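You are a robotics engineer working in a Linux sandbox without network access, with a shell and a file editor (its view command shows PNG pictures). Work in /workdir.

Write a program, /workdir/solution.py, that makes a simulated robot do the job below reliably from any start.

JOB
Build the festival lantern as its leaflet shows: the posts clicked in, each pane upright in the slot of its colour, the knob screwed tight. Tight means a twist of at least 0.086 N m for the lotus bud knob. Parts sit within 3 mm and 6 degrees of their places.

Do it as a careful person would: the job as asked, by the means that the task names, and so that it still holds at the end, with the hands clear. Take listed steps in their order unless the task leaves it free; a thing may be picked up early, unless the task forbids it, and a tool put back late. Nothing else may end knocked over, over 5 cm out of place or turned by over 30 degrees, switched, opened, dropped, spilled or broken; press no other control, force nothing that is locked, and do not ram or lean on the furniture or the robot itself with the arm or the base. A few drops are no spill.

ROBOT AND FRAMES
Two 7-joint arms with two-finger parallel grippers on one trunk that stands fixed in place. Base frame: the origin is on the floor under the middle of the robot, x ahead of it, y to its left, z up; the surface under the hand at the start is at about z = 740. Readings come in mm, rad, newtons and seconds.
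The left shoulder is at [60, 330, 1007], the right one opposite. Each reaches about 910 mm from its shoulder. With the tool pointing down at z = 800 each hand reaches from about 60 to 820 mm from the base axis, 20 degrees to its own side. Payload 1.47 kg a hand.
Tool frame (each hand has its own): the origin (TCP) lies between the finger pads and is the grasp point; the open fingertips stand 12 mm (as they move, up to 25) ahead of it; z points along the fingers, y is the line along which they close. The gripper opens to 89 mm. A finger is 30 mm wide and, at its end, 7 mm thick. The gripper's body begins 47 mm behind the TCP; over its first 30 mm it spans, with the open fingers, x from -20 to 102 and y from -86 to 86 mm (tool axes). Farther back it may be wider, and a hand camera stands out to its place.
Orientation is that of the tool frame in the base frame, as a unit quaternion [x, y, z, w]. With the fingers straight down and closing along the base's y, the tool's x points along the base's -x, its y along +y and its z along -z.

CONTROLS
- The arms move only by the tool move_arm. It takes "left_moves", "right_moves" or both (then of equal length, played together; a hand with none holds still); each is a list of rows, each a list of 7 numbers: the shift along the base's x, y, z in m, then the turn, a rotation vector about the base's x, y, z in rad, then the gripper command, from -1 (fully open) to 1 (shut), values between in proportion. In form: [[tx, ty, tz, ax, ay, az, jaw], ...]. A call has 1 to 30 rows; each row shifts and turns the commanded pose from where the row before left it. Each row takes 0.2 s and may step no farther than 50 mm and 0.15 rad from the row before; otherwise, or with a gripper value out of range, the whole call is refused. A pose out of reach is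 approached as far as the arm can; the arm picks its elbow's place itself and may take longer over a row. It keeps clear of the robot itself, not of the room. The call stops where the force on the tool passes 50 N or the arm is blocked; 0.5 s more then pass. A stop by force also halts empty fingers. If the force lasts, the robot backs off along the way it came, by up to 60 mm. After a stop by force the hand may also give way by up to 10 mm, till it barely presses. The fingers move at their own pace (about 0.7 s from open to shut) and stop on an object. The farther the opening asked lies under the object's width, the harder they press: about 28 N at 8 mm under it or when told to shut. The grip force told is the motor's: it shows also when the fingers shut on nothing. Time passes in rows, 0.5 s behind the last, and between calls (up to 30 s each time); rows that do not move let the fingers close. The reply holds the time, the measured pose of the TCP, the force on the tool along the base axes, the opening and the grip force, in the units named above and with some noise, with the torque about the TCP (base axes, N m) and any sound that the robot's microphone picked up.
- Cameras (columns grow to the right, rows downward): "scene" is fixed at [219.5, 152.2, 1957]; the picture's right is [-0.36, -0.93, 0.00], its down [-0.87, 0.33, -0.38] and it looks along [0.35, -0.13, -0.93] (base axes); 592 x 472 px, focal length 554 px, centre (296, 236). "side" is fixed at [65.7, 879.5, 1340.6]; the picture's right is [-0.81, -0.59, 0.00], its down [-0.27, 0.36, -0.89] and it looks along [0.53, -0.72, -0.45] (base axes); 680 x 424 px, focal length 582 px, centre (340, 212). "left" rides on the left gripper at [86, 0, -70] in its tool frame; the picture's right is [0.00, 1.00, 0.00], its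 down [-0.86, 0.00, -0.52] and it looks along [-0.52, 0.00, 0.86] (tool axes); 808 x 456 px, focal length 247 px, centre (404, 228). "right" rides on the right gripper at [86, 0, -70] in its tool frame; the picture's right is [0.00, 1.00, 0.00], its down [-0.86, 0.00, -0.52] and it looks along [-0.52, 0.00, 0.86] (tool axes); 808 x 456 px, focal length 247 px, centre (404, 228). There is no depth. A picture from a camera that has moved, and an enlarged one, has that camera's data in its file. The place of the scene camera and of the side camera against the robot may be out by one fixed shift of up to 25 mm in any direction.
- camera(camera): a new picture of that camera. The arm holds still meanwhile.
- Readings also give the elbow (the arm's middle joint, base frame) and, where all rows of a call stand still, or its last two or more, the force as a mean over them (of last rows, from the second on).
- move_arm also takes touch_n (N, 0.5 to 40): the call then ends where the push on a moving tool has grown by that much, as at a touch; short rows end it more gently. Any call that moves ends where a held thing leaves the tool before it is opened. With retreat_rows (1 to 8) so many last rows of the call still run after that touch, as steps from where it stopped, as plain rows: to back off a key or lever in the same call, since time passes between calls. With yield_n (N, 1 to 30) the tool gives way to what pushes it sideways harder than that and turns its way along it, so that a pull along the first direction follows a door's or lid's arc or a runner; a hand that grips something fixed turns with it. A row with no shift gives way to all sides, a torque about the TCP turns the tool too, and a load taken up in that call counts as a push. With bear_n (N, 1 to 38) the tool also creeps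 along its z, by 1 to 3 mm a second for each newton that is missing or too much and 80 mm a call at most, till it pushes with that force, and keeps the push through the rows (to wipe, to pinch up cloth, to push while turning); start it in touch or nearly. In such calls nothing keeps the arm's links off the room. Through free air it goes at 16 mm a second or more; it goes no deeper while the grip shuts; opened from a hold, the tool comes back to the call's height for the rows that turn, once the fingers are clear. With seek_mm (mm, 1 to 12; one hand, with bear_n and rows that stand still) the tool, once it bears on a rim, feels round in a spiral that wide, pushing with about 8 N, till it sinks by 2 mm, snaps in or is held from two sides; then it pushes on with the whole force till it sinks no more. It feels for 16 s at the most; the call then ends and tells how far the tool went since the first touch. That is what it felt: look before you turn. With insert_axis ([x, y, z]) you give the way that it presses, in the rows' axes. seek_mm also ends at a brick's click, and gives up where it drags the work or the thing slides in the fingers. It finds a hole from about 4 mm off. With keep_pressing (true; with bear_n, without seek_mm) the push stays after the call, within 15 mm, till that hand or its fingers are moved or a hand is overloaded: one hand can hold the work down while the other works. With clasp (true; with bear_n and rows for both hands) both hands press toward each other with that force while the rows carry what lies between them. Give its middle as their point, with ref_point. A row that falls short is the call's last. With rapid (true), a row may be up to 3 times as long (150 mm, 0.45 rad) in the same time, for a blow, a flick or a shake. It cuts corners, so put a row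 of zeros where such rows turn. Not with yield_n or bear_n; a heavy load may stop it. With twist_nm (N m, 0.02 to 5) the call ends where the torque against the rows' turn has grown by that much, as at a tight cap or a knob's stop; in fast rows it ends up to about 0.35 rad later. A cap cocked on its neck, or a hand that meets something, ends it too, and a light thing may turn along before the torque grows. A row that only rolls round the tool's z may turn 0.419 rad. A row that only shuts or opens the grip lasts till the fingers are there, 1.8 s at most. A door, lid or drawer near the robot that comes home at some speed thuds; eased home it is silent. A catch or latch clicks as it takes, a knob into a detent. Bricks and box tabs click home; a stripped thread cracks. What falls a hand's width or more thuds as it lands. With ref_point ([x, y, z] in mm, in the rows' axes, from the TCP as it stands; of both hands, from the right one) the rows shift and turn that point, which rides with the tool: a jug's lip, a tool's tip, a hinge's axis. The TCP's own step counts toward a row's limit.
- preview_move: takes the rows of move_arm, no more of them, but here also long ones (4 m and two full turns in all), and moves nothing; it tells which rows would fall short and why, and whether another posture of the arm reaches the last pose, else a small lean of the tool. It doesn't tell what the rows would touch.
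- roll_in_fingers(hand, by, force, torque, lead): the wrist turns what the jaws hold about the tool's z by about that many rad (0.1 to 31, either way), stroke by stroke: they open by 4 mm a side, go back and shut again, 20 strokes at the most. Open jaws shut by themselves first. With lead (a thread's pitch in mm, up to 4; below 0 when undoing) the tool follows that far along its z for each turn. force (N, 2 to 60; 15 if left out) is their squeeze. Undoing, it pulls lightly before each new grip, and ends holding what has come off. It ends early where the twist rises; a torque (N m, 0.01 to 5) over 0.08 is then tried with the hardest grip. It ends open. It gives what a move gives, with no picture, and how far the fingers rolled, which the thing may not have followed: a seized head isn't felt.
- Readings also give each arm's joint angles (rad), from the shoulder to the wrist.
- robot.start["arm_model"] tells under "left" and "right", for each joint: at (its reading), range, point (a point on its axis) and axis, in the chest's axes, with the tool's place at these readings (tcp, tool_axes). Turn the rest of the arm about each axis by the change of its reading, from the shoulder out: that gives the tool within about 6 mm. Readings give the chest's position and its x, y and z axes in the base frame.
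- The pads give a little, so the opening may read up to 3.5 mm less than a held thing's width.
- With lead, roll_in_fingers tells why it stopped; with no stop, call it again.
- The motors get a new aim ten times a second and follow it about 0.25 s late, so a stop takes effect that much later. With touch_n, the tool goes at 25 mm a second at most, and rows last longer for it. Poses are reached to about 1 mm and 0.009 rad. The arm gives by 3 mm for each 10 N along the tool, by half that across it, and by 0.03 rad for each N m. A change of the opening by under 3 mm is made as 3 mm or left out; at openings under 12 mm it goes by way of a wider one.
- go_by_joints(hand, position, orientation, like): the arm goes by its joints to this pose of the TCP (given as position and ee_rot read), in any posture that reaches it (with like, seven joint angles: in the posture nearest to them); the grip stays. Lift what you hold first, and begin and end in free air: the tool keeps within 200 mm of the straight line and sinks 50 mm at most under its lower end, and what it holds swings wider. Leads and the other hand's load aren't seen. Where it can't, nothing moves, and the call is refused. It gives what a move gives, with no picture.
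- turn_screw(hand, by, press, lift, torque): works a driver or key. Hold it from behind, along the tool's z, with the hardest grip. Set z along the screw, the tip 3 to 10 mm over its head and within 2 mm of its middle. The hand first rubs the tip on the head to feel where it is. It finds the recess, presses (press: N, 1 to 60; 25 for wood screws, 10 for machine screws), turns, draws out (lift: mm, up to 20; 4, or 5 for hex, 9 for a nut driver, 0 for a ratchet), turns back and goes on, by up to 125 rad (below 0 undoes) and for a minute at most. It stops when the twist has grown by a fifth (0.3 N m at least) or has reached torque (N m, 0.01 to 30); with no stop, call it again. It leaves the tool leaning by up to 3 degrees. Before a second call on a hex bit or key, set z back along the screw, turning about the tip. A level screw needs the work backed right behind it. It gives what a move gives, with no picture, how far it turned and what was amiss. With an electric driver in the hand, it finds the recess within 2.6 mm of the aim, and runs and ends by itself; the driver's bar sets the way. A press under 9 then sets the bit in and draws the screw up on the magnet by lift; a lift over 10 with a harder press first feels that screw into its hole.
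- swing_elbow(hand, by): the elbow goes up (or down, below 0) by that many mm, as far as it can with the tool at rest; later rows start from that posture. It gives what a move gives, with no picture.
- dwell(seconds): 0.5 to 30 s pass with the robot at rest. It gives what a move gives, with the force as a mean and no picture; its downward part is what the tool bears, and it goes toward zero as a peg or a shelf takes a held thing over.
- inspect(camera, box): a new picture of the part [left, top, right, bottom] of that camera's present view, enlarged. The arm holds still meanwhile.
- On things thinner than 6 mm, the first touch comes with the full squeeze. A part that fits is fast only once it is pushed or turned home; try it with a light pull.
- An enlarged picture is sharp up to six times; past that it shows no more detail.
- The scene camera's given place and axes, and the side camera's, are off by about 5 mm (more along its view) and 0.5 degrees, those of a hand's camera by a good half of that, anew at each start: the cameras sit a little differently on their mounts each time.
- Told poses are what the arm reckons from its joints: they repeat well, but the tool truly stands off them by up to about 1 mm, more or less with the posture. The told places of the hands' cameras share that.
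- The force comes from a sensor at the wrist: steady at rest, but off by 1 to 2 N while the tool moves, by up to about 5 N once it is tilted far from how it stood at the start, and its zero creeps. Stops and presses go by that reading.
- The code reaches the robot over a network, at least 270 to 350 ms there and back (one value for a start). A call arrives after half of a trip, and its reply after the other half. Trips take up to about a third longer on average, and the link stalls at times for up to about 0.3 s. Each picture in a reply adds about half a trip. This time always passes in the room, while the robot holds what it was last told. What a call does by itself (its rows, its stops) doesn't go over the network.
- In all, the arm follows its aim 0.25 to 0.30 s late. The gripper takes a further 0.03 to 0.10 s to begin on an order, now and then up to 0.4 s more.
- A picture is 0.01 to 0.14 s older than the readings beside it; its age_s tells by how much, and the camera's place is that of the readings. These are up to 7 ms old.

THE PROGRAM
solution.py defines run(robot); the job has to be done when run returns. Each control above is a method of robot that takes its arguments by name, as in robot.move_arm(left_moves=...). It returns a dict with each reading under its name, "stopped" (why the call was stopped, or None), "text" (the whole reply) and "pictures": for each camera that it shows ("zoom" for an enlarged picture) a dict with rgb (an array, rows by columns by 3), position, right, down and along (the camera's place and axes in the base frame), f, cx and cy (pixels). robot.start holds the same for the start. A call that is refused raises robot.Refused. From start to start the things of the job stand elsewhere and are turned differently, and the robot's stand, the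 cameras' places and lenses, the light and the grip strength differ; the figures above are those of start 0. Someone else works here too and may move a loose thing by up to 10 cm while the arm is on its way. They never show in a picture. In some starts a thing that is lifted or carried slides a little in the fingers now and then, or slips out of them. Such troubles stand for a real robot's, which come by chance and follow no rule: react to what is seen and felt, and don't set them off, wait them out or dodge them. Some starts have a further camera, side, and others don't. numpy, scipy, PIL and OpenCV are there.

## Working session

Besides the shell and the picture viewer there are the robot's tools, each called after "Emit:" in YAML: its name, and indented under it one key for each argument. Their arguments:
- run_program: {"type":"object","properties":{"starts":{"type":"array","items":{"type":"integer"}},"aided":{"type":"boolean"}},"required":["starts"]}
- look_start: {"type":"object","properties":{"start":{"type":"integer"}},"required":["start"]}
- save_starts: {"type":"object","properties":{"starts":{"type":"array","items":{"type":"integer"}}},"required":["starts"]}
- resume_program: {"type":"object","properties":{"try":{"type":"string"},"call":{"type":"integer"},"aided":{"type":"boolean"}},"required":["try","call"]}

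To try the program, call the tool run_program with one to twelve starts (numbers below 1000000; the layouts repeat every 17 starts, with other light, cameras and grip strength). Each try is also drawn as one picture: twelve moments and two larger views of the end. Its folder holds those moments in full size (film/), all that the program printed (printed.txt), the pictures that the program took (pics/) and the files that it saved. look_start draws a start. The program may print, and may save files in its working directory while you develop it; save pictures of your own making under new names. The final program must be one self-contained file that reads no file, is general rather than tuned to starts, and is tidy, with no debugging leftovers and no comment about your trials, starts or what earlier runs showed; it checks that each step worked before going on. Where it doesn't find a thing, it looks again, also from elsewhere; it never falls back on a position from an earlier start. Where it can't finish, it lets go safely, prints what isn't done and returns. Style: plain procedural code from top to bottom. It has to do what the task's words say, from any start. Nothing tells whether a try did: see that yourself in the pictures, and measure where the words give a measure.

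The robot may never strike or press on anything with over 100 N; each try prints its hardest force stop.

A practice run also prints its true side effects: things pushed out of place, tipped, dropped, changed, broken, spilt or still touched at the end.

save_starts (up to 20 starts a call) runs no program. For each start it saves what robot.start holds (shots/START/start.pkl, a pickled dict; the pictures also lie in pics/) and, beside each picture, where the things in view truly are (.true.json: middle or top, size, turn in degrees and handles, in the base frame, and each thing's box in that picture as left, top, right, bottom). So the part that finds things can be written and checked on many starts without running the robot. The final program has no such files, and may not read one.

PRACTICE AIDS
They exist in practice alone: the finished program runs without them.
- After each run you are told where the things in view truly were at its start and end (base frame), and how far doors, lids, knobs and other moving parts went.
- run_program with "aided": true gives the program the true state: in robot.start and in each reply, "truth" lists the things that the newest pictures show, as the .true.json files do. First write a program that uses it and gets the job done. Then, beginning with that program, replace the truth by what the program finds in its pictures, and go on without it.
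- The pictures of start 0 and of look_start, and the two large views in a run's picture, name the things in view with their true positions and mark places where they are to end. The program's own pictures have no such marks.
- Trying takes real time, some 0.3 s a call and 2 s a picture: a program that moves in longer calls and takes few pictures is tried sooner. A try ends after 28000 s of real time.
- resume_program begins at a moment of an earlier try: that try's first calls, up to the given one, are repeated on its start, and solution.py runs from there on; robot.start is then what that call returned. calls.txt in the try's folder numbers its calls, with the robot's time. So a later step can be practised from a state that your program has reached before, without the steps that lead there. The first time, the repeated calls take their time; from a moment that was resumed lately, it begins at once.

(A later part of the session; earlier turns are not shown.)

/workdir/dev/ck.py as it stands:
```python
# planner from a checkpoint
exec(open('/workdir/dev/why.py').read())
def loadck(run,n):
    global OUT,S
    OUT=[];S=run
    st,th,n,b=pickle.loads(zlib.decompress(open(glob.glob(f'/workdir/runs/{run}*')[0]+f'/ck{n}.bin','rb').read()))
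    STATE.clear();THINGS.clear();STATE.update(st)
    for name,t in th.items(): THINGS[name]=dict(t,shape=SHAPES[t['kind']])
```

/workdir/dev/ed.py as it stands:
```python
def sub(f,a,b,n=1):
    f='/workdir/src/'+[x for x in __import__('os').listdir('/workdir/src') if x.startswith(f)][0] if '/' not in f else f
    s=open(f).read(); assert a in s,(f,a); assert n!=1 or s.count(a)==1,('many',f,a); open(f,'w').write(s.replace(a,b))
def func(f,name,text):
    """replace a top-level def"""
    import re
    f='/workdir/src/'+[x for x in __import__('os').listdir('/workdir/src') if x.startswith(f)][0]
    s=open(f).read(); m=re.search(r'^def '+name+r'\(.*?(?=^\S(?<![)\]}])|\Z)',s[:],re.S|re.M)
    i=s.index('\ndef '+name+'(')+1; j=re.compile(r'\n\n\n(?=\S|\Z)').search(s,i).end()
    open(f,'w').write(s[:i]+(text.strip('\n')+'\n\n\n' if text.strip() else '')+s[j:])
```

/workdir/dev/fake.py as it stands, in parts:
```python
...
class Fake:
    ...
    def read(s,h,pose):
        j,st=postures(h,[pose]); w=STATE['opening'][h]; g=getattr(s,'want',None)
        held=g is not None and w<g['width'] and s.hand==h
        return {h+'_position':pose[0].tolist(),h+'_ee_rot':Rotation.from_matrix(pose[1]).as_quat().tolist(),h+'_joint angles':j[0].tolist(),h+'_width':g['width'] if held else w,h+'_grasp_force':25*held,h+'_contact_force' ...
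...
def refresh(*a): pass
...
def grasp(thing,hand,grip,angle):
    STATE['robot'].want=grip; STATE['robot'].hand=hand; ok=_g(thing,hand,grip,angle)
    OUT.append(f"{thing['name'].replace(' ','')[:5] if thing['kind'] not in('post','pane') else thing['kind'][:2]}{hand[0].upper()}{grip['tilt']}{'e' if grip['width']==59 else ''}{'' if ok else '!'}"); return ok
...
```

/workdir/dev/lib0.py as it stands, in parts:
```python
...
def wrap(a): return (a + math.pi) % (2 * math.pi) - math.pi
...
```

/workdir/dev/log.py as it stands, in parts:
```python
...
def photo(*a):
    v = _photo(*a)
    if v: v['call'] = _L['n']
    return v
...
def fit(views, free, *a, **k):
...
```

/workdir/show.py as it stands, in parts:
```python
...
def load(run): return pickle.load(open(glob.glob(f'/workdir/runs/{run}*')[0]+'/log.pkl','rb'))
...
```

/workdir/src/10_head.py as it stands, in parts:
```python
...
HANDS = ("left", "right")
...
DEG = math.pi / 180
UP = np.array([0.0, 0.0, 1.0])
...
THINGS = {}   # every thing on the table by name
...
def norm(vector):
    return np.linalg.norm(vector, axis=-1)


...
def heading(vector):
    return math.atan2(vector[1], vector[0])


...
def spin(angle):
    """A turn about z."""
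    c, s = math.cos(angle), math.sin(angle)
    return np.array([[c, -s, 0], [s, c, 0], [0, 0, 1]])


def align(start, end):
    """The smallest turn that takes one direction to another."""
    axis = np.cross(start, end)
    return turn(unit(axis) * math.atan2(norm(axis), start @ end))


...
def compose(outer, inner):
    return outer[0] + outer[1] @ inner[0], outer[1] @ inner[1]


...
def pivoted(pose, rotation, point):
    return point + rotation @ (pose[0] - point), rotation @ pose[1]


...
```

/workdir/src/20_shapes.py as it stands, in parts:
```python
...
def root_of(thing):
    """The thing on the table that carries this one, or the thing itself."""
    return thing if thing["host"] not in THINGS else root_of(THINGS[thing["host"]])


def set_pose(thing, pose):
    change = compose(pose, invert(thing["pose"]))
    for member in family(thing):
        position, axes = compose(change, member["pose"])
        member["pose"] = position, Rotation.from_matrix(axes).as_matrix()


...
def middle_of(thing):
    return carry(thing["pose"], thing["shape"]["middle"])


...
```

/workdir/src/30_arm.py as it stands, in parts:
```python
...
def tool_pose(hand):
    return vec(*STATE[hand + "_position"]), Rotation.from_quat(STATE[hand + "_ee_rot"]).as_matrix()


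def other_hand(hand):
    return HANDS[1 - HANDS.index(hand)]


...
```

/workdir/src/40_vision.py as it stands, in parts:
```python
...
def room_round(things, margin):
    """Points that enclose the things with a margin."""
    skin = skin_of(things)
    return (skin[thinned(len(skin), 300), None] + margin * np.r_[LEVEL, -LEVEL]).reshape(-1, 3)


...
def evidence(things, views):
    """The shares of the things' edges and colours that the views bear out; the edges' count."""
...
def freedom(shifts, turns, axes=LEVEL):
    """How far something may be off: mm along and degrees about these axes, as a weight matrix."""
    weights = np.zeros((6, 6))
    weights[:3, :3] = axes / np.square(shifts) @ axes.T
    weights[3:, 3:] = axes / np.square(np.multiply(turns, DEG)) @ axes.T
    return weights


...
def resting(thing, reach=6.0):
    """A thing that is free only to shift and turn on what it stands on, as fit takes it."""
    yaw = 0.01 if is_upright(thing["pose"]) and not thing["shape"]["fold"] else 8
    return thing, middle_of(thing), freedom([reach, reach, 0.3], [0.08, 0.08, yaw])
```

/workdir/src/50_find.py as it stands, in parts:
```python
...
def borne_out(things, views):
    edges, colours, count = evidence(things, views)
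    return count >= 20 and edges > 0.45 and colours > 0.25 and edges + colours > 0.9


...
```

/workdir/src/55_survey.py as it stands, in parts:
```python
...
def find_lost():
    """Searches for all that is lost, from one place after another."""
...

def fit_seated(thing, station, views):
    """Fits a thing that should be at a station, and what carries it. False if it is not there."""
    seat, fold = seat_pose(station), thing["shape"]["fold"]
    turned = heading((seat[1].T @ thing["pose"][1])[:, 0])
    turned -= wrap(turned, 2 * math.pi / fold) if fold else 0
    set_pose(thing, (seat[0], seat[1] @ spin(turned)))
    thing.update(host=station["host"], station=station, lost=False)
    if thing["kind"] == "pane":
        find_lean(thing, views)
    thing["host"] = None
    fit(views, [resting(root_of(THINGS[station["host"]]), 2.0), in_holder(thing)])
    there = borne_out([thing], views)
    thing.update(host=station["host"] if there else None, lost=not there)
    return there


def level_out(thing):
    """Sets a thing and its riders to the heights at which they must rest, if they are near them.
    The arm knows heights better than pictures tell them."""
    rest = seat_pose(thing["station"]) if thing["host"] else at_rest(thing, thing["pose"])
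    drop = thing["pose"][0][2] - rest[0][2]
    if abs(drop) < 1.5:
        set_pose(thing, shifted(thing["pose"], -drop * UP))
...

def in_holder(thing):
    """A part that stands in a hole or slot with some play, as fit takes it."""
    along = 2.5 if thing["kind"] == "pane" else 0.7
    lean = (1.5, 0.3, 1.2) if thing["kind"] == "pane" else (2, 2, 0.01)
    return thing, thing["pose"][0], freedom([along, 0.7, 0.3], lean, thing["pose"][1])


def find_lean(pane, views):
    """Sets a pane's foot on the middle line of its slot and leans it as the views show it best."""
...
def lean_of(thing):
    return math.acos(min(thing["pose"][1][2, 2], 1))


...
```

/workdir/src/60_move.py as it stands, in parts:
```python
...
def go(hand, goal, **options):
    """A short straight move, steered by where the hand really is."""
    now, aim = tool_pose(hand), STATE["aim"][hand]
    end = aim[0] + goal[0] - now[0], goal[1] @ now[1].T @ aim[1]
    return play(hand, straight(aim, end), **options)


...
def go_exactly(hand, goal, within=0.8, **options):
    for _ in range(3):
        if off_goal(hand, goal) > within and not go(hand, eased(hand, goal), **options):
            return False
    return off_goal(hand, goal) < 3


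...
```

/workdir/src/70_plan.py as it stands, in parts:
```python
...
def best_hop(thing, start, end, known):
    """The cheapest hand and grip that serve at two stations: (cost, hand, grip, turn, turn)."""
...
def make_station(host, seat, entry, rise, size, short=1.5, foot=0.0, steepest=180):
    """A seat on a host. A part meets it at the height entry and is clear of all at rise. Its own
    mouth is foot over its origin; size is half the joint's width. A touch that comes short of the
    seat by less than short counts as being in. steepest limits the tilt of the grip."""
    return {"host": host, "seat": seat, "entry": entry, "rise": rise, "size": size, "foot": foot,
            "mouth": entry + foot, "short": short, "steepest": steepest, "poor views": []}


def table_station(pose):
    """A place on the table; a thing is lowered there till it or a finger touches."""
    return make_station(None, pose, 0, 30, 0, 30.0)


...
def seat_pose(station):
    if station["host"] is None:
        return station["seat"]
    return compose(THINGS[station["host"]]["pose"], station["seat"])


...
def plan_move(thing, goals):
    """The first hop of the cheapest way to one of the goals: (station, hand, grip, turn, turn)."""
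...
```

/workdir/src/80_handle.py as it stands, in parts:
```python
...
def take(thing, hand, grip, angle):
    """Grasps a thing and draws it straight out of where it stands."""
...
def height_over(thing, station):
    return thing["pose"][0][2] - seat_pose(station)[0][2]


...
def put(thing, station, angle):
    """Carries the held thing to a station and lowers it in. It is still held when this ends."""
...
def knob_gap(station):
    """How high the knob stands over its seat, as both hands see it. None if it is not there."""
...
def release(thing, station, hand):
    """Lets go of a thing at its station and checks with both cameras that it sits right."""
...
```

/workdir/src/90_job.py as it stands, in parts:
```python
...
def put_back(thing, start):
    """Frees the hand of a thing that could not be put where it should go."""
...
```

```bash
cd /workdir && cat src/80_handle.py; cat dev/log.py; cat mk.sh build.sh
```

```text
# ---------------------------------------------------------------- taking things

def find_again(root, hand, view):
    """Fits a loose thing in a close view; if it is not there, looks for it round about."""
    if view is not None:
        there = settle_on(root, view, [root["pose"]], 10, 0.08)
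        if there and evidence(firm_family(root), [view])[0] > 0.75 or settle_anyhow(root, view):
            return True
    for camera in (hand, *fixed_cameras()):
        if find(root, photo(camera), middle_of(root), 150):
            return True
    for member in family(root):
        member["lost"] = True
    return False


def look_at(thing, hand):
    """Measures a thing from the hand that waits by it. False if it is no longer about there."""
    root, before = root_of(thing), middle_of(thing)
    view = photo(hand, room_round([thing], 20 if root is thing else 45))
    if not find_again(root, hand, view) or view is None or norm(middle_of(thing) - before) > 12:
        return False
    for pane in riders(root["name"]) if thing["kind"] == "pane" else []:
        if pane["kind"] == "pane" and norm(pane["pose"][0] - thing["pose"][0]) < 45:
            find_lean(pane, [view])
    if root is not thing:
        fit([view], [in_holder(thing)], (3, 2, 1.5, 1.0, 0.7))
    if not borne_out([thing], [view]):
        thing.update(host=None, lost=True)
    level_out(root)
    return not thing["lost"]


def centred(pose, thing, grip):
    """A thing's pose in the tool frame after the fingers have shut on it."""
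    point = carry(pose, carry(grip["pose"], vec(0, 0, 12)))
    closing = pose[1] @ grip["pose"][1][:, 1]
    if thing["kind"] in ("pane", "base"):
        rotation = align(closing, vec(0, 1, 0))
    else:
        rotation = align(pose[1][:, 2], unit(pose[1][:, 2] * (1, 0, 1)))
    return shifted(pivoted(pose, rotation, point), -point[1] * vec(0, 1, 0))


def let_go(hand, opening):
    """Opens the fingers and draws them back."""
    for thing in riders(hand):
        thing["host"] = None
    set_opening(hand, opening)
    return go(hand, backed(tool_pose(hand)))


def grasp(thing, hand, grip, angle):
    """Goes to a thing, looks at it and shuts the fingers on it. False if they hold nothing."""
    on_thing = compose((vec(0, 0, 0), spin(angle)), grip["pose"])
    STATE["opening"][hand] = grip["opening"]
    if not (park(other_hand(hand)) and travel(hand, backed(compose(thing["pose"], on_thing)))
            and look_at(thing, hand)):
        return False
    tool = compose(thing["pose"], on_thing)
    if off_goal(hand, backed(tool)) > 25 \
            or hand_gap(obstacles(hand, family(thing)), tool, grip["opening"]) < 0.7:
        return False
    free = force_on(hand)
    if go_exactly(hand, backed(tool, BACK - 5), 1.5) and go(hand, tool, touch_n=5) \
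            and go_exactly(hand, tool, touch_n=5) and norm(force_on(hand) - free) < 4:
        set_opening(hand, max(grip["width"] - (5 if thing["kind"] == "drum" else 9), 0))
        if is_gripped(hand, grip):
            planned = thing["pose"][0], thing["pose"][1] @ spin(angle)
            in_hand = centred(compose(invert(tool_pose(hand)), planned), thing, grip)
            thing.update({"host": hand, "grip": grip,
                          "in hand": (in_hand[0], in_hand[1] @ spin(-angle))})
            return True
    let_go(hand, grip["opening"])
    return False


def take(thing, hand, grip, angle):
    """Grasps a thing and draws it straight out of where it stands."""
    rise, host = rise_of(thing), thing["host"]
    if not grasp(thing, hand, grip, angle):
        return False
    start = STATE["aim"][hand]
    if not go(hand, shifted(tool_pose(hand), rise * UP), touch_n=6) and thing["host"] == hand:
        play(hand, straight(STATE["aim"][hand], start))
        let_go(hand, grip["opening"])
        thing["host"] = host
    return thing["host"] == hand


# ---------------------------------------------------------------- watching a joint

def height_over(thing, station):
    return thing["pose"][0][2] - seat_pose(station)[0][2]


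def joint_of(station):
    """Points that enclose the place where a thing meets its seat."""
    reach = (-station["size"], station["size"])
    return seat_pose(station)[0] + grid(reach, reach, (-8, 8)) + station["mouth"] * UP


def watch(hand, thing, station):
    """Takes the free hand to where its camera best shows the held thing go into its seat.

    The holding hand's camera can't tell well how the thing lies between the pads."""
    seat, held = seat_pose(station)[0], tool_pose(thing["host"])
    cloud, height = obstacles(hand).data, height_over(thing, station)
    tree = cKDTree(np.vstack([cloud, cloud - height * UP, cloud + BACK * UP]))
    bearing, poses = heading(seat - shoulder(hand)), []
    for around, away, level, lean, roll in grid(span(2.0, 0.4), (230, 320), (930, 1020, 1110),
                                                (0.45, 0.85), (-1.4, 0, 1.4)):
        toward = spin(bearing + around)[:, 0]
        poses.append((vec(*(seat - away * toward)[:2], level),
                      turn(lean * np.cross(toward, UP)) @ tool_axes(bearing + roll)))
    joints, strain = postures(hand, poses)
    skin = skin_of([thing])
    skin = np.r_[skin[thinned(len(skin), 30)], joint_of(station) + height * UP]
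    lens, others, ranked = lens_of(hand), known_things(family(thing)), []
    wrists = arm_links(hand, joints)[0][:, 4]
    own_side = (SIDE[hand] * wrists[:, 1] > 40) & (wrists[:, 0] > 130)
    for k in np.flatnonzero((strain < 0.8) & own_side & (arm_gaps(tree, hand, joints) > 40)):
        view = lens_at(lens, poses[k])
        seen = in_sight(view, np.r_[skin, skin - height * UP], others).reshape(2, -1).mean(1)
        ray = middle_of(thing) - height * UP - view["told"][0]
        merit = seen[0] * (0.3 + seen[1]) * (0.4 + abs(unit(ray) @ held[1][:, 1]))
        if seen[0] > 0.4:
            awkward = max(0.15 - joints[k, 1], 0) + max(0.5 - joints[k, 5], 0) + strain[k] ** 3
            tried = sum(norm(poses[k][0] - spot) < 120 for spot in station["poor views"])
            ranked.append((norm(ray) / 1500 + 0.4 * awkward + 0.5 * tried - merit, k))
    roomy = (k for _, k in sorted(ranked) if hand_gap(tree, poses[k], OPEN) > 35)
    STATE["opening"][hand] = OPEN
    return any(travel(hand, poses[k]) for k in itertools.islice(roomy, 6))


def in_fingers(thing, play):
    """A held thing, free to slide and turn on the pads, as fit takes it."""
    twist = 3 if thing["kind"] in ("frame", "roof") else 1
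    return thing, pivot_of(thing), freedom(play * vec(1.5, 0.3, 1.5), play * vec(0.5, 2.5, twist),
                                           tool_pose(thing["host"])[1])


def fit_held(thing, root, views, play):
    fit(views, [in_fingers(thing, play), resting(root, 2.0)])
    return merit_of(thing, views), thing["pose"], root["pose"], [view["error"] for view in views]


def look_at_joint(thing, station, watchers):
    """Measures the held thing and what it goes into, in the same pictures. False if either is
    not as it should be. Only a watching camera can tell if the thing slid in the fingers."""
    hand, root = thing["host"], root_of(THINGS[station["host"]])
    views = [photo(hand), photo(hand, joint_of(station))]
    views += [photo(camera, np.r_[room_round([thing], 35), joint_of(station)])
              for camera in watchers]
    views = [view for view in views if view]
    set_pose(root, at_rest(root, root["pose"]))
    starts = thing["pose"], root["pose"]
    best = fit_held(thing, root, views, 1.0 if watchers else 0.1)
    if watchers and not matches(root, views):
        set_pose(root, starts[1])
        search(root, views, 8, 0.05)
        best = fit_held(thing, root, views, 1.0)
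    if watchers:
        set_pose(thing, starts[0])
        search(thing, views[-len(watchers):], 28, 0.6)
        slid = fit_held(thing, root, views, 1.0)
        best = slid if slid[0] > best[0] + 0.03 else best
    set_pose(root, best[2])
    set_pose(thing, best[1])
    for view, error in zip(views, best[3]):
        view["error"] = error
    held, stands = matches(thing, views), matches(root, views)
    if held:
        sunk = starts[0][0][2] - thing["pose"][0][2]
        set_pose(thing, shifted(thing["pose"], sunk * (abs(sunk) < 2.5) * UP))
        thing["in hand"] = compose(invert(tool_pose(hand)), thing["pose"])
    if not stands:
        stands = find_again(root, hand, None) and norm(root["pose"][0] - best[2][0]) < 1.5
        if stands:
            set_pose(root, best[2])
    level_out(root)
    return held and stands


def matches(thing, views):
    """Whether each view that shows enough of a thing has its edges where they should be."""
    found = [evidence(firm_family(thing), [view]) for view in views]
    return all(count < 40 or edges > 0.6 for edges, _, count in found)


# ---------------------------------------------------------------- joining things

def tool_over(thing, station, angle, height):
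    """The tool's pose that has the held thing so high over its seat."""
    position, axes = seat_pose(station)
    return compose((position + height * UP, axes @ spin(angle)), invert(thing["in hand"]))


def off_line(thing, station, goal):
    """How far aside the held thing's joint is from where it would be with the tool at the goal."""
    joint = seat_pose(station)[0] + (height_over(thing, station) + station["foot"]) * UP
    change = compose(goal, invert(tool_pose(thing["host"])))
    twist = abs(turn_of(change[1])[2]) * station["size"] if thing["shape"]["fold"] else 0
    return norm((carry(change, joint) - joint)[:2]) + 0.5 * twist


def enter(thing, station, angle, aside, free):
    """Eases the held thing into the mouth of its seat in small steps, each of which also
    corrects it sideways. False if it meets the rim."""
    hand, entry, height = thing["host"], station["entry"], height_over(thing, station)
    for step in range(20):
        goal = shifted(tool_over(thing, station, angle, height), aside)
        waiting = 0.6 < height - entry < 3.2 and step < 10 and off_line(thing, station, goal) > 0.35
        down = 0.3 if waiting else min(2.0, max(1.3, height - entry - 2.5))
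        go(hand, shifted(eased(hand, goal), -down * UP))
        if thing["host"] != hand:
            return False
        height = height_over(thing, station)
        if height < max(entry - 3, station["short"]) or (force_on(hand) - free)[2] > 2.5:
            break
    return height < max(entry - 2, station["short"])


def lower(thing, station):
    """Lowers the held thing till it meets something, and harder if it sticks on the way in.
    False if it does not get to its seat."""
    hand = thing["host"]
    for push in (3, 5, 8):
        drop, aim = height_over(thing, station) + 8, STATE["aim"][hand]
        play(hand, straight(aim, shifted(aim, -drop * UP), 2.0), touch_n=push)
        if thing["host"] != hand or height_over(thing, station) < station["short"]:
            return thing["host"] == hand
    return False


def insert(thing, station, angle):
    """Brings the held thing down from over its seat and in. Where it meets the rim, it is
    lifted and tried a little aside, best the way that the rim pushed it."""
    hand, aside = thing["host"], 0 * UP
    go_exactly(hand, tool_over(thing, station, angle, height_over(thing, station)), 1.5)
    free = force_on(hand)
    if not (go(hand, tool_over(thing, station, angle, station["entry"] + 7), touch_n=5)
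            and thing["host"] == hand and look_at_joint(thing, station, [])):
        return False
    for guess in ring_of(1.0, 0, 5)[[0, 2, 4, 1, 3]]:
        if enter(thing, station, angle, aside, free):
            return lower(thing, station)
        push = (force_on(hand) - free) * (1, 1, 0)
        aside = aside + 0.8 * unit(push) if norm(push) > 1 else seat_pose(station)[1] @ guess
        go(hand, shifted(tool_pose(hand), 4 * UP))
        if thing["host"] != hand or norm(force_on(hand) - free) > 3:
            break
    return False


def put(thing, station, angle):
    """Carries the held thing to a station and lowers it in. It is still held when this ends."""
    hand = thing["host"]
    for _ in range(3):
        grip = dict(thing["grip"], pose=invert(thing["in hand"]))
        cost, better = best_stance(hand, obstacles(hand, family(thing), parked=True), thing,
                                   seat_pose(station), station["rise"], grip)
        angle = better if cost < math.inf else angle
        if not (park(other_hand(hand)) and thing["host"] == hand
                and travel(hand, tool_over(thing, station, angle, station["rise"]))
                and thing["host"] == hand):
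            return False
        if station["host"] is None:
            return lower(thing, station)
        seat = seat_pose(station)[0]
        watchers = [other_hand(hand)] if watch(other_hand(hand), thing, station) else fixed_cameras()
        if thing["host"] == hand and look_at_joint(thing, station, watchers) \
                and norm(seat_pose(station)[0] - seat) < 12 \
                and insert(thing, station, angle):
            return True
        if thing["host"] != hand:
            return False
        station["poor views"].append(tool_pose(other_hand(hand))[0])
        go(hand, shifted(tool_pose(hand),
                         max(station["rise"] - height_over(thing, station), 0) * UP))
        if thing["host"] != hand or THINGS[station["host"]]["lost"]:
            return False
    return False


def press(post, station):
    """Pushes the held post straight down, a little harder each time, till it clicks."""
    hand = post["host"]
    (position, axes), aim, free = tool_pose(hand), STATE["aim"][hand], force_on(hand)[2]
    clicked = False
    for _ in range(25):
        push = force_on(hand)[2] - free
        if clicked or push > 45.5 or post["host"] != hand:
            break
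        down = min(4.0, (47 - push) / 1.5)
        moved = go(hand, (vec(*position[:2], tool_pose(hand)[0][2] - down), axes))
        clicked = "snap" in STATE["text"] or "click" in STATE["text"]
        if not moved:
            return clicked
    play(hand, straight(STATE["aim"][hand], (vec(*aim[0][:2], tool_pose(hand)[0][2]), aim[1])))
    return clicked


def knob_gap(station):
    """How high the knob stands over its seat, as both hands see it. None if it is not there."""
    knob = THINGS["knob"]
    set_pose(knob, seat_pose(station))
    views = [view for view in (photo(hand, room_round([knob], 35)) for hand in HANDS) if view]
    fit(views, [resting(THINGS["base"], 2.0)])
    level_out(THINGS["base"])
    fits = []
    for gap in (0, 2, 4, 6):
        set_pose(knob, shifted(seat_pose(station), gap * UP))
        fit(views, [resting(THINGS["base"], 0.1),
                    (knob, knob["pose"][0], freedom([1.5, 1.5, 2], [1, 1, 0.01]))])
        if borne_out([knob], views):
            fits.append((evidence([knob], views)[0], knob["pose"]))
    if not fits:
        return None
    set_pose(knob, max(fits, key=lambda pair: pair[0])[1])
    return height_over(knob, station)


def screw(knob, station):
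    """Turns the held knob down its thread till it is tight on the roof."""
    hand = knob["host"]
    by, over_knob = 20, tool_pose(hand)[0][2] - knob["pose"][0][2]
    for _ in range(8):
        note(STATE["robot"].roll_in_fingers(hand=hand, by=by, force=15, torque=TWIST,
                                            lead=math.copysign(1, by)))
        STATE["aim"][hand], STATE["opening"][hand] = tool_pose(hand), knob["grip"]["opening"]
        tight = by > 0 and "torque asked" in str(STATE["stopped"])
        stand_still(hand)
        gap = knob_gap(station)
        if gap is None or tight and gap < 2:
            return gap is not None
        by, axes = -7 if tight else 20, tool_pose(hand)[1]
        go_exactly(hand, (knob["pose"][0] + over_knob * UP, align(axes[:, 2], -UP) @ axes),
                   touch_n=5)
    return False


def stand_free(pane, hand):
    """Opens the fingers round a pane, at first only a little. It has play in its slot and may
    tip; then it is taken again and set down a little to the other side."""
    home, aside = tool_pose(hand), 0.0
    across = home[1][:, 1]
    for tries_left in range(11, -1, -1):
        for opening in (10.5, 17):
            STATE["opening"][hand] = opening
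            stand_still(hand, 6)
        views = [photo(hand, room_round([pane], 10))]
        find_lean(pane, views)
        fit(views, [in_holder(pane)])
        lean = pane["pose"][1][:, 2] @ across
        if abs(lean) < 1.4 * DEG or not tries_left:
            break
        aside = np.clip(aside - math.copysign(0.3, lean), -0.6, 0.6)
        set_opening(hand, 0)
        for rise in (2.0, -0.3):
            go(hand, shifted(home, aside * across + rise * UP))


def sits_at(thing, station):
    """Whether a thing is known to sit in a station's seat; a pane may yet lean there."""
    if thing["lost"] or thing["station"] is not station or thing["host"] != station["host"]:
        return False
    off = norm(thing["pose"][0] - seat_pose(station)[0])
    return off < 4 if thing["kind"] == "pane" else off < 2.5 and lean_of(thing) < 4.5 * DEG


def release(thing, station, hand):
    """Lets go of a thing at its station and checks with both cameras that it sits right."""
    thing.update(host=station["host"], station=station, lost=False)
    if thing["kind"] == "pane" and station["host"] == "base":
        stand_free(thing, hand)
    let_go(hand, max(thing["grip"]["opening"], STATE["opening"][hand]))
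    if station["host"] is None:
        set_pose(thing, at_rest(thing, thing["pose"]))
        return look_at(thing, hand) and is_upright(thing["pose"]) == is_upright(station["seat"])
    views = [view for view in (photo(camera, room_round([thing], 45))
                               for camera in (hand, other_hand(hand))) if view]
    return fit_seated(thing, station, views) and sits_at(thing, station)


def straighten(pane):
    """Takes a pane that leans against a rail of its slot and sets it upright."""
    here = make_station(None, pane["pose"], 0, 0, 0)
    cost, *hop = best_hop(pane, here, here, {})
    if cost < math.inf and grasp(pane, *hop[:3]):
        hand, (foot, axes) = hop[0], pane["pose"]
        go_exactly(hand, pivoted(tool_pose(hand), align(axes[:, 2], UP), foot), touch_n=8)
        release(pane, pane["station"], hand)
    elif cost < math.inf:
        pane["failures"].append((hop[0], hop[1]["cost"]))




# ======== dev tail: logging, overlays, checkpoints
import pickle, zlib, base64, time as _time, traceback, os
np.set_printoptions(suppress=True, precision=1, linewidth=200)
_L = {'f': None, 'd': 0, 'n': 0, 'pic': 0, 'truth': {}, 'brings': 0, 'skip': 0}
CHECKPOINT = globals().get('CHECKPOINT')
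def log(*a):
    _L['f'].write(' ' * _L['d'] + ' '.join(str(x) for x in a) + '\n'); _L['f'].flush()
def _nm(x):
    if isinstance(x, dict):
        if 'name' in x: return x['name']
        if 'camera' in x: return 'view:' + x['camera']
        if 'tilt' in x: return f"grip{x['tilt']}/{x['width']}"
        if 'host' in x: return f"@{x['host']}"
        return '{}'
    if isinstance(x, tuple) and len(x) == 2 and isinstance(x[1], np.ndarray) and x[1].shape == (3, 3): return str(x[0])
    if isinstance(x, (list, tuple)): return '[' + ' '.join(_nm(y) for y in x[:6]) + ']'
    if isinstance(x, float): return f'{x:.2f}'
    if callable(x): return x.__name__
    return str(x)[:40]
class Logged:
    def __init__(s, r): s.r = r; s.start = r.start; s.Refused = r.Refused
    def __getattr__(s, name):
        def call(**k):
            try: rep = getattr(s.r, name)(**k)
            except s.r.Refused as e:
                log('REFUSED', name, e); raise
            _L['n'] += 1
            for t in rep.get('truth') or []: _L['truth'][t['name'] + (str(np.round(np.array(t['centre'][:2]) / 25)) if 'post' in t['name'] else '')] = t
            if name in ('camera', 'inspect'):
                STATE['truth'] = rep.get('truth'); return rep
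            h = k.get('hand') or ('left' if 'left_moves' in k else 'right')
            opt = {a: b for a, b in k.items() if not a.endswith('_moves') and a not in ('hand', 'like', 'position', 'orientation')}
            extra = [l for l in rep['text'].split('\n') if not l.startswith(('left_', 'right_', 'time', 'chest', 'truth', 'left joints', 'right joints'))]
            log(f"#{_L['n']} t{rep['time']:.0f} {name if name != 'move_arm' else ''} {h[0]}{len(k.get(h + '_moves', []))}", opt or '', np.array(rep[h + '_position']), 'F', np.array(rep[h + '_contact_force']), 'T', (np.array(rep[h + '_torque']) * 1000).round().astype(int), 'w', rep[h + '_width'], rep[h + '_grasp_force'], rep['stopped'] or '', ' | '.join(extra)[:700])
            return rep
        return call
def _trace(name):
    f = globals()[name]
    def g(*a, **k):
        log('>', name, *[_nm(x) for x in a]); _L['d'] += 1; t0 = _time.process_time()
        try: r = f(*a, **k)
        finally: _L['d'] -= 1
        dt = _time.process_time() - t0
        log('<', name, _nm(r), f'({dt:.0f}s)' if dt > 2 else ''); return r
    g.__name__ = name; globals()[name] = g
def _overlay(view, things):
    im = np.clip(view['rgb'][:, :, ::-1], 0, 255).astype(np.uint8).copy()
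    P, n = edges_in_sight(view, things, 500)
    for q in project(view, P): cv2.circle(im, tuple((q * 8).round().astype(int).tolist()), 6, (255, 255, 0), -1, cv2.LINE_AA, 3)
    return im
def _pose(t):
    p, a = t['pose']; return f"{t['name']} {p} yaw {heading(a[:, 0]) / DEG:.1f} z {a[:2, 2] / DEG}"
_fit = fit
_photo = photo
def photo(*a):
    v = _photo(*a)
    if v: v['call'] = _L['n']
    return v
def _snap(views, extra):
    st = {k: v for k, v in STATE.items() if k not in ('robot', 'first views', 'truth')}
    th = {n: {k: v for k, v in t.items() if k != 'shape'} for n, t in THINGS.items()}
    vs = [{k: x for k, x in v.items() if k not in ('rgb', 'maps')} for v in views]
    with open('snaps.bin', 'ab') as f: pickle.dump((_L['pic'] + 1, zlib.compress(pickle.dumps((st, th, vs, extra)))), f)
def fit(views, free, *a, **k):
    if _L.get('mute'): return _fit(views, free, *a, **k)
    _snap(views, ([(t['name'], p, w) for t, p, w in free], a))
    before = [t['pose'] for t, _, _ in free]; r = _fit(views, free, *a, **k); ids = []
    for v in views:
        _L['pic'] += 1; ids.append(_L['pic'])
        if v['camera'] in HANDS or _L.get('all'):
            im = _overlay(v, [m for t, _, _ in free for m in family(t)]); cv2.putText(im, f"{_L['pic']} {v['camera']} #{_L['n']}", (5, 20), 0, .7, (0, 255, 255), 2)
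            cv2.imwrite(f"f{_L['pic']:04d}.jpg", im, [1, 88])
    for (t, _, _), b in list(zip(free, before))[:2]:
        e = evidence([t], views)
        log('fit', ids, views[0]['camera'], _pose(t), 'moved', t['pose'][0] - b[0], f'{norm(turn_of(t["pose"][1] @ b[1].T)) / DEG:.1f}deg ev {e[0]:.2f} {e[1]:.2f} {e[2]}')
    return r
_sight = sight_base
def sight_base(c):
    _L['mute'] = 1; r = _sight(c); _L['mute'] = 0
    for v, seen, w in r: log('sight', c, _pose({'name': 'base', 'pose': compose(v['told'], seen)}))
    return r
_solve = solve_mounts
def solve_mounts(s):
    r = _solve(s); log('solved', _pose(THINGS['base']))
    for v, seen, w in s: log('  resid', v['camera'], _pose({'name': '', 'pose': compose(compose(v['told'], STATE['mounts'][v['camera']]), seen)}))
    return r
def _save(tag):
    st = {k: v for k, v in STATE.items() if k not in ('robot', 'first views', 'truth')}
    st['first views'] = {c: dict(v, rgb=np.zeros(v['rgb'].shape, np.uint8), maps={}) for c, v in STATE['first views'].items()}
    th = {n: {k: v for k, v in t.items() if k != 'shape'} for n, t in THINGS.items()}
    open(f"ck{_L['n']}.bin", 'wb').write(zlib.compress(pickle.dumps((st, th, _L['n'], _L['brings'])), 9)); log('CHECKPOINT', _L['n'], tag)
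def _step(name):
    f = globals()[name]
    def g(*a, **k):
        if _L['d']: return f(*a, **k)
        if _L['brings'] < _L['skip']:
            _L['brings'] += 1; return True
        _save(name + ' ' + ' '.join(_nm(x) for x in a[:1])); _L['brings'] += 1
        if _L['brings'] > globals().get('STOP_AFTER', 99): raise SystemExit
        t0 = STATE['time']; n0 = _L['n']; r = f(*a, **k)
        print(name if name != 'bring' else '', *[_nm(x) for x in a[:1]], 'ok' if r else 'FAILED', f"#{n0}-{_L['n']} {STATE['time'] - t0:.0f}s", end='; '); return r
    globals()[name] = g
for _n in 'survey find_lost calibrate read_colours bring slide_base stand_knob plan_move plan_slide take grasp look_at find_again find travel put look_at_joint watch insert enter straighten put_back lower press screw release stand_free set_panes_upright fit_seated find_seated let_go knob_gap look_over_panes'.split() + globals().get('MORE', []):
    if _n in globals(): _trace(_n)
for _n in ('survey', 'set_panes_upright', 'bring', 'slide_base', 'stand_knob', 'set_pane'): _step(_n)
_run = run; _stock = take_stock
def take_stock(robot):
    if not CHECKPOINT: return _stock(robot)
    st, th, n, b = pickle.loads(zlib.decompress(base64.b64decode(CHECKPOINT)))
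    draw_shapes(); STATE.update(st); STATE['robot'] = robot; _L['n'] = n; _L['skip'] = b
    for name, t in th.items(): THINGS[name] = dict({'stations': []}, **t, shape=SHAPES[t['kind']])
    globals()['go_by_joints'] = lambda *a, _g=go_by_joints: _L['brings'] < b or _g(*a)
def run(robot):
    _L['f'] = open('log.txt', 'w'); t0 = _time.process_time()
    try: _run(Logged(robot))
    except SystemExit: pass
    except Exception: print(traceback.format_exc()[-900:]); log(traceback.format_exc())
    for t in THINGS.values(): log('END', _pose(t), t['host'], t['lost'], t['colour'])
    for c, m in STATE['mounts'].items(): log('mount', c, m[0], turn_of(m[1]) / DEG)
    print(f"cpu {_time.process_time() - t0:.0f}s calls {_L['n']} time {STATE['time']:.0f}")
#!/bin/bash
# mk.sh [RUN CALL] : dev build with logging; with RUN CALL embeds that checkpoint. env STOP=n stops before the n+1th step
cd /workdir; : > /tmp/ck.py
if [ -n "$1" ]; then echo "CHECKPOINT='$(base64 -w0 $(ls -d runs/$1*)/ck$2.bin)'" > /tmp/ck.py; fi
[ -n "$STOP" ] && echo "STOP_AFTER=$STOP" >> /tmp/ck.py
./build.sh /tmp/ck.py dev/log.py $EXTRA
#!/bin/bash
# build.sh [dev file...]: solution.py = src + dev tails
cd /workdir; cat src/*.py "$@" > solution.py; python3 -m py_compile solution.py
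```

```bash
cd /workdir && cat dev/ed.py dev/peek.py dev/pk.py && cat dev/fake.py | head -80 && python3 - <<'E'
import json
d=json.load(open([__import__('glob').glob('shots/*/pics/*scene*.true.json')][0][0]))
print(json.dumps(d)[:900])
E
```

```text
def sub(f,a,b,n=1):
    f='/workdir/src/'+[x for x in __import__('os').listdir('/workdir/src') if x.startswith(f)][0] if '/' not in f else f
    s=open(f).read(); assert a in s,(f,a); assert n!=1 or s.count(a)==1,('many',f,a); open(f,'w').write(s.replace(a,b))
def func(f,name,text):
    """replace a top-level def"""
    import re
    f='/workdir/src/'+[x for x in __import__('os').listdir('/workdir/src') if x.startswith(f)][0]
    s=open(f).read(); m=re.search(r'^def '+name+r'\(.*?(?=^\S(?<![)\]}])|\Z)',s[:],re.S|re.M)
    i=s.index('\ndef '+name+'(')+1; j=re.compile(r'\n\n\n(?=\S|\Z)').search(s,i).end()
    open(f,'w').write(s[:i]+(text.strip('\n')+'\n\n\n' if text.strip() else '')+s[j:])

# ======== dev: truth of base and panes after every move (aided runs)
_play0 = Logged.__getattr__
def _peek(s):
    base = THINGS.get('base')
    if not base or not any(p['host'] == 'base' for p in of_kind('pane')): return
    seen = {}
    for c in fixed_cameras():
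        rep = s.r.camera(camera=c); _L['n'] += 1
        for t in rep.get('truth') or []: seen[t['name']] = t
        if sum('pane' in n for n in seen) == 6: break
    b = next((t for n, t in seen.items() if 'base' in n), None)
    mid = np.array(b['centre'][:2]) if b else base['pose'][0][:2]
    row = []
    for n, t in sorted(seen.items()):
        if 'pane' in n and norm(np.array(t['centre'][:2]) - mid) < 90 and t['centre'][2] < 821:
            row.append(f"{n.split()[0]}:{t['tilt']}/{norm(np.array(t['centre'][:2]) - mid):.0f}")
    line = f"base {b and b['centre'][:2]} {b and b['yaw']} " + ' '.join(row)
    if line != _L.get('peek'): log('PEEK', line)
    _L['peek'] = line
def _getattr(s, name):
    call = _play0(s, name)
    def g(**k):
        rep = call(**k)
        if name in ('move_arm', 'roll_in_fingers', 'go_by_joints'): _peek(s)
        return rep
    return g
Logged.__getattr__ = _getattr
import sys,re
for r in sys.argv[1:]:
    print('==',r); prev={}; ctx=[]; last=''; pb=None
    for l in open(f'runs/{r}/log.txt'):
        s=l.strip()
        if s.startswith('> '): ctx.append(' '.join(s[2:].split()[:3]))
        elif s.startswith('< '): ctx.pop()
        elif s.startswith('#'): last=re.sub(r' +',' ',re.sub(r' T \[[^]]*\]','',s))[:95]
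        elif s.startswith('PEEK'):
            cur={m[0]:(int(m[1]),int(m[2])) for m in re.findall(r'(\w+):(\d+)/(\d+)',s)}
            ch=[f"{k} {prev[k][0]}/{prev[k][1]}->{v[0]}/{v[1]}" for k,v in cur.items() if k in prev and (abs(v[0]-prev[k][0])>=1 or abs(v[1]-prev[k][1])>=3)]
            if ch: print(' ',ch,ctx[0],'/',ctx[-1],'|',last)
            prev.update(cur)
# kinematic dry run with perfect sight: tests planning and routes only
exec(open('/workdir/dev/off.py').read())
KN={0:(404,46),1:(769,64),2:(503,155),3:(787,76),4:(498,35),5:(740,246),6:(761,66),7:(495,305),8:(521,356),9:(503,175),10:(731,213),11:(435,167),12:(513,253),13:(493,366),14:(760,120),15:(398,99),16:(432,358)}
LF={0:(807,307),1:(942,194),2:(835,289),3:(923,257),4:(952,304),5:(967,237),6:(961,314),7:(933,261),8:(914,358),9:(890,289),10:(935,335),11:(928,360),12:(951,296),13:(944,306),14:(919,258),15:(838,362),16:(936,328)}
class Fake:
    Refused=ValueError
    def __init__(s,d): s.start=d; s.t=0; s.worst=0
    def read(s,h,pose):
        j,st=postures(h,[pose]); w=STATE['opening'][h]; g=getattr(s,'want',None)
        held=g is not None and w<g['width'] and s.hand==h
        return {h+'_position':pose[0].tolist(),h+'_ee_rot':Rotation.from_matrix(pose[1]).as_quat().tolist(),h+'_joint angles':j[0].tolist(),h+'_width':g['width'] if held else w,h+'_grasp_force':25*held,h+'_contact_force':[0,0,0],'stopped':None,'text':'snap twist'}
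    def move_arm(s,**k):
        h='left' if 'left_moves' in k else 'right'; rows=np.array(k[h+'_moves']); s.t+=.2*len(rows)+.85
        assert norm(rows[:,:3]).max()<.05 and norm(rows[:,3:6]).max()<.15,(norm(rows[:,:3]).max(),norm(rows[:,3:6]).max())
        return s.read(h,STATE['aim'][h])
    def go_by_joints(s,hand,position,orientation,like): return s.read(hand,(vec(*position),Rotation.from_quat(orientation).as_matrix()))
    def roll_in_fingers(s,hand,**k): return s.read(hand,STATE['aim'][hand])
def survey():
    list_things(); T=truth(S); g=np.random.default_rng(SEED); J=lambda: g.uniform(-JIT,JIT,2)
    N={'lantern base':'base','lantern lamp':'lamp','shadow drum':'drum','top frame':'frame','lantern roof':'roof'}
    P=pickle.load(open('data/layouts.pkl','rb'))[S]
    for k,(x,y,a) in P.items(): set_pose(THINGS[k],(vec(x,y,TABLE),spin(a*DEG)))
    r=resting_poses('knob')[0]; place_middle(THINGS['knob'],(r[0],spin(g.uniform(0,6.28))@r[1]),KN[S]); place_middle(THINGS['leaflet'],(vec(0,0,TABLE),LEVEL),LF[S])
    for t in THINGS.values(): t['lost']=False
    ps=sorted(of_kind('pane'),key=lambda p:p['pose'][0][0])
    for p,c in zip(ps,'green orange red blue purple yellow'.split()): p['colour']=c
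    STATE['slots']=dict(zip(PANE_ORDER,SLOTS[::-1])); return True
def refresh(*a): pass
def look_at(*a): return True
def look_at_joint(*a): return True
def photo(*a): return None
def look_over_panes(): pass
def stand_free(*a): pass
def fit_seated(t,st,v):
    set_pose(t,(seat_pose(st)[0],t['pose'][1])); t['host']=st['host']; return True
def screw(*a): return True
def lower(thing,station):
    h=thing['host']; go(h,shifted(tool_pose(h),-height_over(thing,station)*UP)); return True
def insert(thing,station,angle): go(thing['host'],tool_over(thing,station,angle,0)); return True
_w=watch
def watch(*a):
    ok=_w(*a)
    if not ok: OUT.append('NOWATCH')
    elif os.environ.get('WV'): OUT.append(str(np.round(tool_pose(a[0])[0]-seat_pose(a[2])[0]).astype(int).tolist()).replace(' ','')+'%.1f'%STATE[a[0]+'_joint angles'][1])
    return ok
def press(*a): return True
_g=grasp
def grasp(thing,hand,grip,angle):
    STATE['robot'].want=grip; STATE['robot'].hand=hand; ok=_g(thing,hand,grip,angle)
    OUT.append(f"{thing['name'].replace(' ','')[:5] if thing['kind'] not in('post','pane') else thing['kind'][:2]}{hand[0].upper()}{grip['tilt']}{'e' if grip['width']==59 else ''}{'' if ok else '!'}"); return ok
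_t=travel
def travel(h,g):
    ok=_t(h,g)
    if not ok: OUT.append('NOROUTE')
    return ok
JIT=0;SEED=0
if __name__=='__main__':
  for S in eval(sys.argv[1]):
    SEED=S+100*int(sys.argv[2]); OUT=[]; t0=time.time(); R=Fake(pickle.load(open(f'shots/{S}/start.pkl','rb'))); take_stock(R)
    for h in HANDS: go_by_joints(h,parking_pose(h))
    u=build(); print(S,f'{time.time()-t0:.0f}s sim{R.t:.0f}',u or 'OK',THINGS['base']['pose'][0][:2].round(),' '.join(OUT),flush=True)
{"time_s": 0.0, "things": [{"name": "lantern base", "centre": [620.0, -61.0, 756.0], "size": [216.0, 187.0, 32.0], "yaw": 8.0, "tilt": 0, "foot_top_z": [740.0, 772.0], "box": [256, 203, 354, 308]}, {"name": "lantern lamp", "centre": [856.0, -230.0, 790.0], "size": [30.0, 30.0, 100.0], "yaw": 134.0, "tilt": 0, "foot_top_z": [740.0, 840.0], "box": [382, 131, 399, 157]}, {"name": "shadow drum", "centre": [877.0, -326.0, 768.0], "size": [54.0, 54.0, 56.0], "yaw": -79.0, "tilt": 0, "foot_top_z": [740.0, 796.0], "box": [421, 122, 453, 155]}, {"name": "carp pane", "centre": [627.0, -233.0, 805.0], "size": [59.0, 5.0, 118.0], "yaw": -93.0, "tilt": 0, "foot_top_z": [746.0, 864.0], "box": [375, 241, 417, 257]}, {"name": "star pane", "centre": [731.0, -238.0, 805.0], "size": [59.0, 5.0, 118.0], "yaw": -93.0, "tilt": 0, "foot_top_z": [746.0, 864.0], "box": [378, 186, 419, 206]}, {"name": "lotus pane
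```

```bash
cd /workdir && cat > /tmp/e.py <<'E'
exec(open('/workdir/dev/ed.py').read())
func('55','fit_seated','''
def fit_seated(thing, station, views):
    """Fits a thing that should be at a station, and what carries it. False if it is not there.
    The knob may be anywhere up its thread."""
    fold, fits = thing["shape"]["fold"], []
    turned = heading((seat_pose(station)[1].T @ thing["pose"][1])[:, 0])
    turned -= wrap(turned, 2 * math.pi / fold) if fold else 0
    for gap in (0, 2, 4, 6) if thing["kind"] == "knob" else (0,):
        set_pose(thing, compose(seat_pose(station), (gap * UP, spin(turned))))
        thing.update(host=station["host"], station=station, lost=False)
        if thing["kind"] == "pane":
            find_lean(thing, views)
        thing["host"] = None
        fit(views, [resting(root_of(THINGS[station["host"]]), 2.0), in_holder(thing)])
        fits.append((evidence([thing], views)[0], thing["pose"]))
    set_pose(thing, max(fits, key=lambda pair: pair[0])[1])
    there = borne_out([thing], views)
    thing.update(host=station["host"] if there else None, lost=not there)
    if there:
        level_out(root_of(thing))
    return there
''')
func('55','in_holder','''
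def in_holder(thing):
    """A part that stands in a hole or slot with some play, as fit takes it."""
    shifts, turns = {"pane": ([2.5, 0.7, 0.3], [1.5, 0.3, 1.2]),
                     "knob": ([1.5, 1.5, 2.0], [1.0, 1.0, 0.01]),
                     }.get(thing["kind"], ([0.7, 0.7, 0.3], [2.0, 2.0, 0.01]))
    return thing, thing["pose"][0], freedom(shifts, turns, thing["pose"][1])
''')
func('80','knob_gap','''
def check_seat(thing, station):
    """Whether the hands' cameras show a thing at a station, where one of the hands just had it."""
    hands = sorted(HANDS, key=lambda hand: norm(tool_pose(hand)[0] - middle_of(thing)))
    views = [view for view in (photo(hand, room_round([thing], 45)) for hand in hands) if view]
    return fit_seated(thing, station, views)
''')
sub('80','''        gap = knob_gap(station)
        if gap is None or tight and gap < 2:
            return gap is not None
''','''        if not check_seat(knob, station):
            return False
        if tight and height_over(knob, station) < 2:
            return True
''')
sub('80','''    views = [view for view in (photo(camera, room_round([thing], 45))
                               for camera in (hand, other_hand(hand))) if view]
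    return fit_seated(thing, station, views) and sits_at(thing, station)
''','''    return check_seat(thing, station) and sits_at(thing, station)
''')
func('80','sits_at','''
def is_at(thing, station):
    return not thing["lost"] and thing["station"] is station and thing["host"] == station["host"]


def sits_at(thing, station):
    """Whether a thing is known to sit right in a station's seat; a pane may yet lean there."""
    off = norm(thing["pose"][0] - seat_pose(station)[0])
    return is_at(thing, station) and (off < 4 if thing["kind"] == "pane"
                                      else off < 2.5 and lean_of(thing) < 4.5 * DEG)


def take_hold(thing, station):
    """Grasps a thing where it is, by a grip that suits its station. Gives the hand, or None."""
    here = make_station(None, thing["pose"], 0, 0, 0, steepest=station["steepest"])
    cost, *hop = best_hop(thing, here, here, {})
    if cost == math.inf:
        return None
    if grasp(thing, *hop[:3]):
        return hop[0]
    thing["failures"].append((hop[0], hop[1]["cost"]))
    return None
''')
func('80','straighten','''
def straighten(pane):
    """Takes a pane that leans against a rail of its slot and sets it upright."""
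    hand = take_hold(pane, pane["station"])
    if hand:
        foot, axes = pane["pose"]
        go_exactly(hand, pivoted(tool_pose(hand), align(axes[:, 2], UP), foot), touch_n=8)
        release(pane, pane["station"], hand)
''')
func('90','bring','''
def carry_on(thing, goals):
    """Carries a thing one hop nearer to the goals. Gives the station where the hand now holds it."""
    hop = plan_move(thing, goals)
    if hop is None:
        return None
    station, hand, grip, angle, end_angle = hop
    start = thing["station"] if thing["host"] else table_station(thing["pose"])
    thing["stations"] = [start, station]
    if take(thing, hand, grip, angle) and put(thing, station, end_angle):
        return station
    thing["failures"].append((hand, grip["cost"]))
    if thing["host"] == hand:
        put_back(thing, start)
    return None


def bring(thing, goals, fasten=None):
    """Brings a thing to one of the goals, by way of other places if it takes another grip.
    fasten is what remains to be done there before the hand lets go."""
    for _ in range(10):
        refresh()
        if thing["host"] in HANDS or not find_lost():
            return False
        if not fasten and any(sits_at(thing, goal) for goal in goals):
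            return True
        if fasten and is_at(thing, goals[0]):
            station = goals[0] if take_hold(thing, goals[0]) else None
        else:
            station = carry_on(thing, goals)
        if station:
            hand, arrived = thing["host"], any(station is goal for goal in goals)
            fast = arrived and fasten is not None and fasten(thing, station)
            if release(thing, station, hand) and arrived and not fasten or fast:
                return True
    return False
''')
E
python3 /tmp/e.py && sed -i 's/ knob_gap / check_seat take_hold /' dev/log.py && sed -i 's/def look_over_panes(): pass/def look_over_panes(): return True/' dev/fake.py && EXTRA=dev/peek.py ./mk.sh && timeout 500 python3 dev/fake.py '[0]' 0
```

```text
0 23s sim542 OK [500. -10.] NOROUTE knobR-30! knobL-30 lampL45 drumR50 baseL45 poL0 poL0 poL0 poL0 poL0 poL0 paR0 paR0 paR0 paR20e paR0 paR0 paR20e paR0 frameL0 roofR0 knobR0
```

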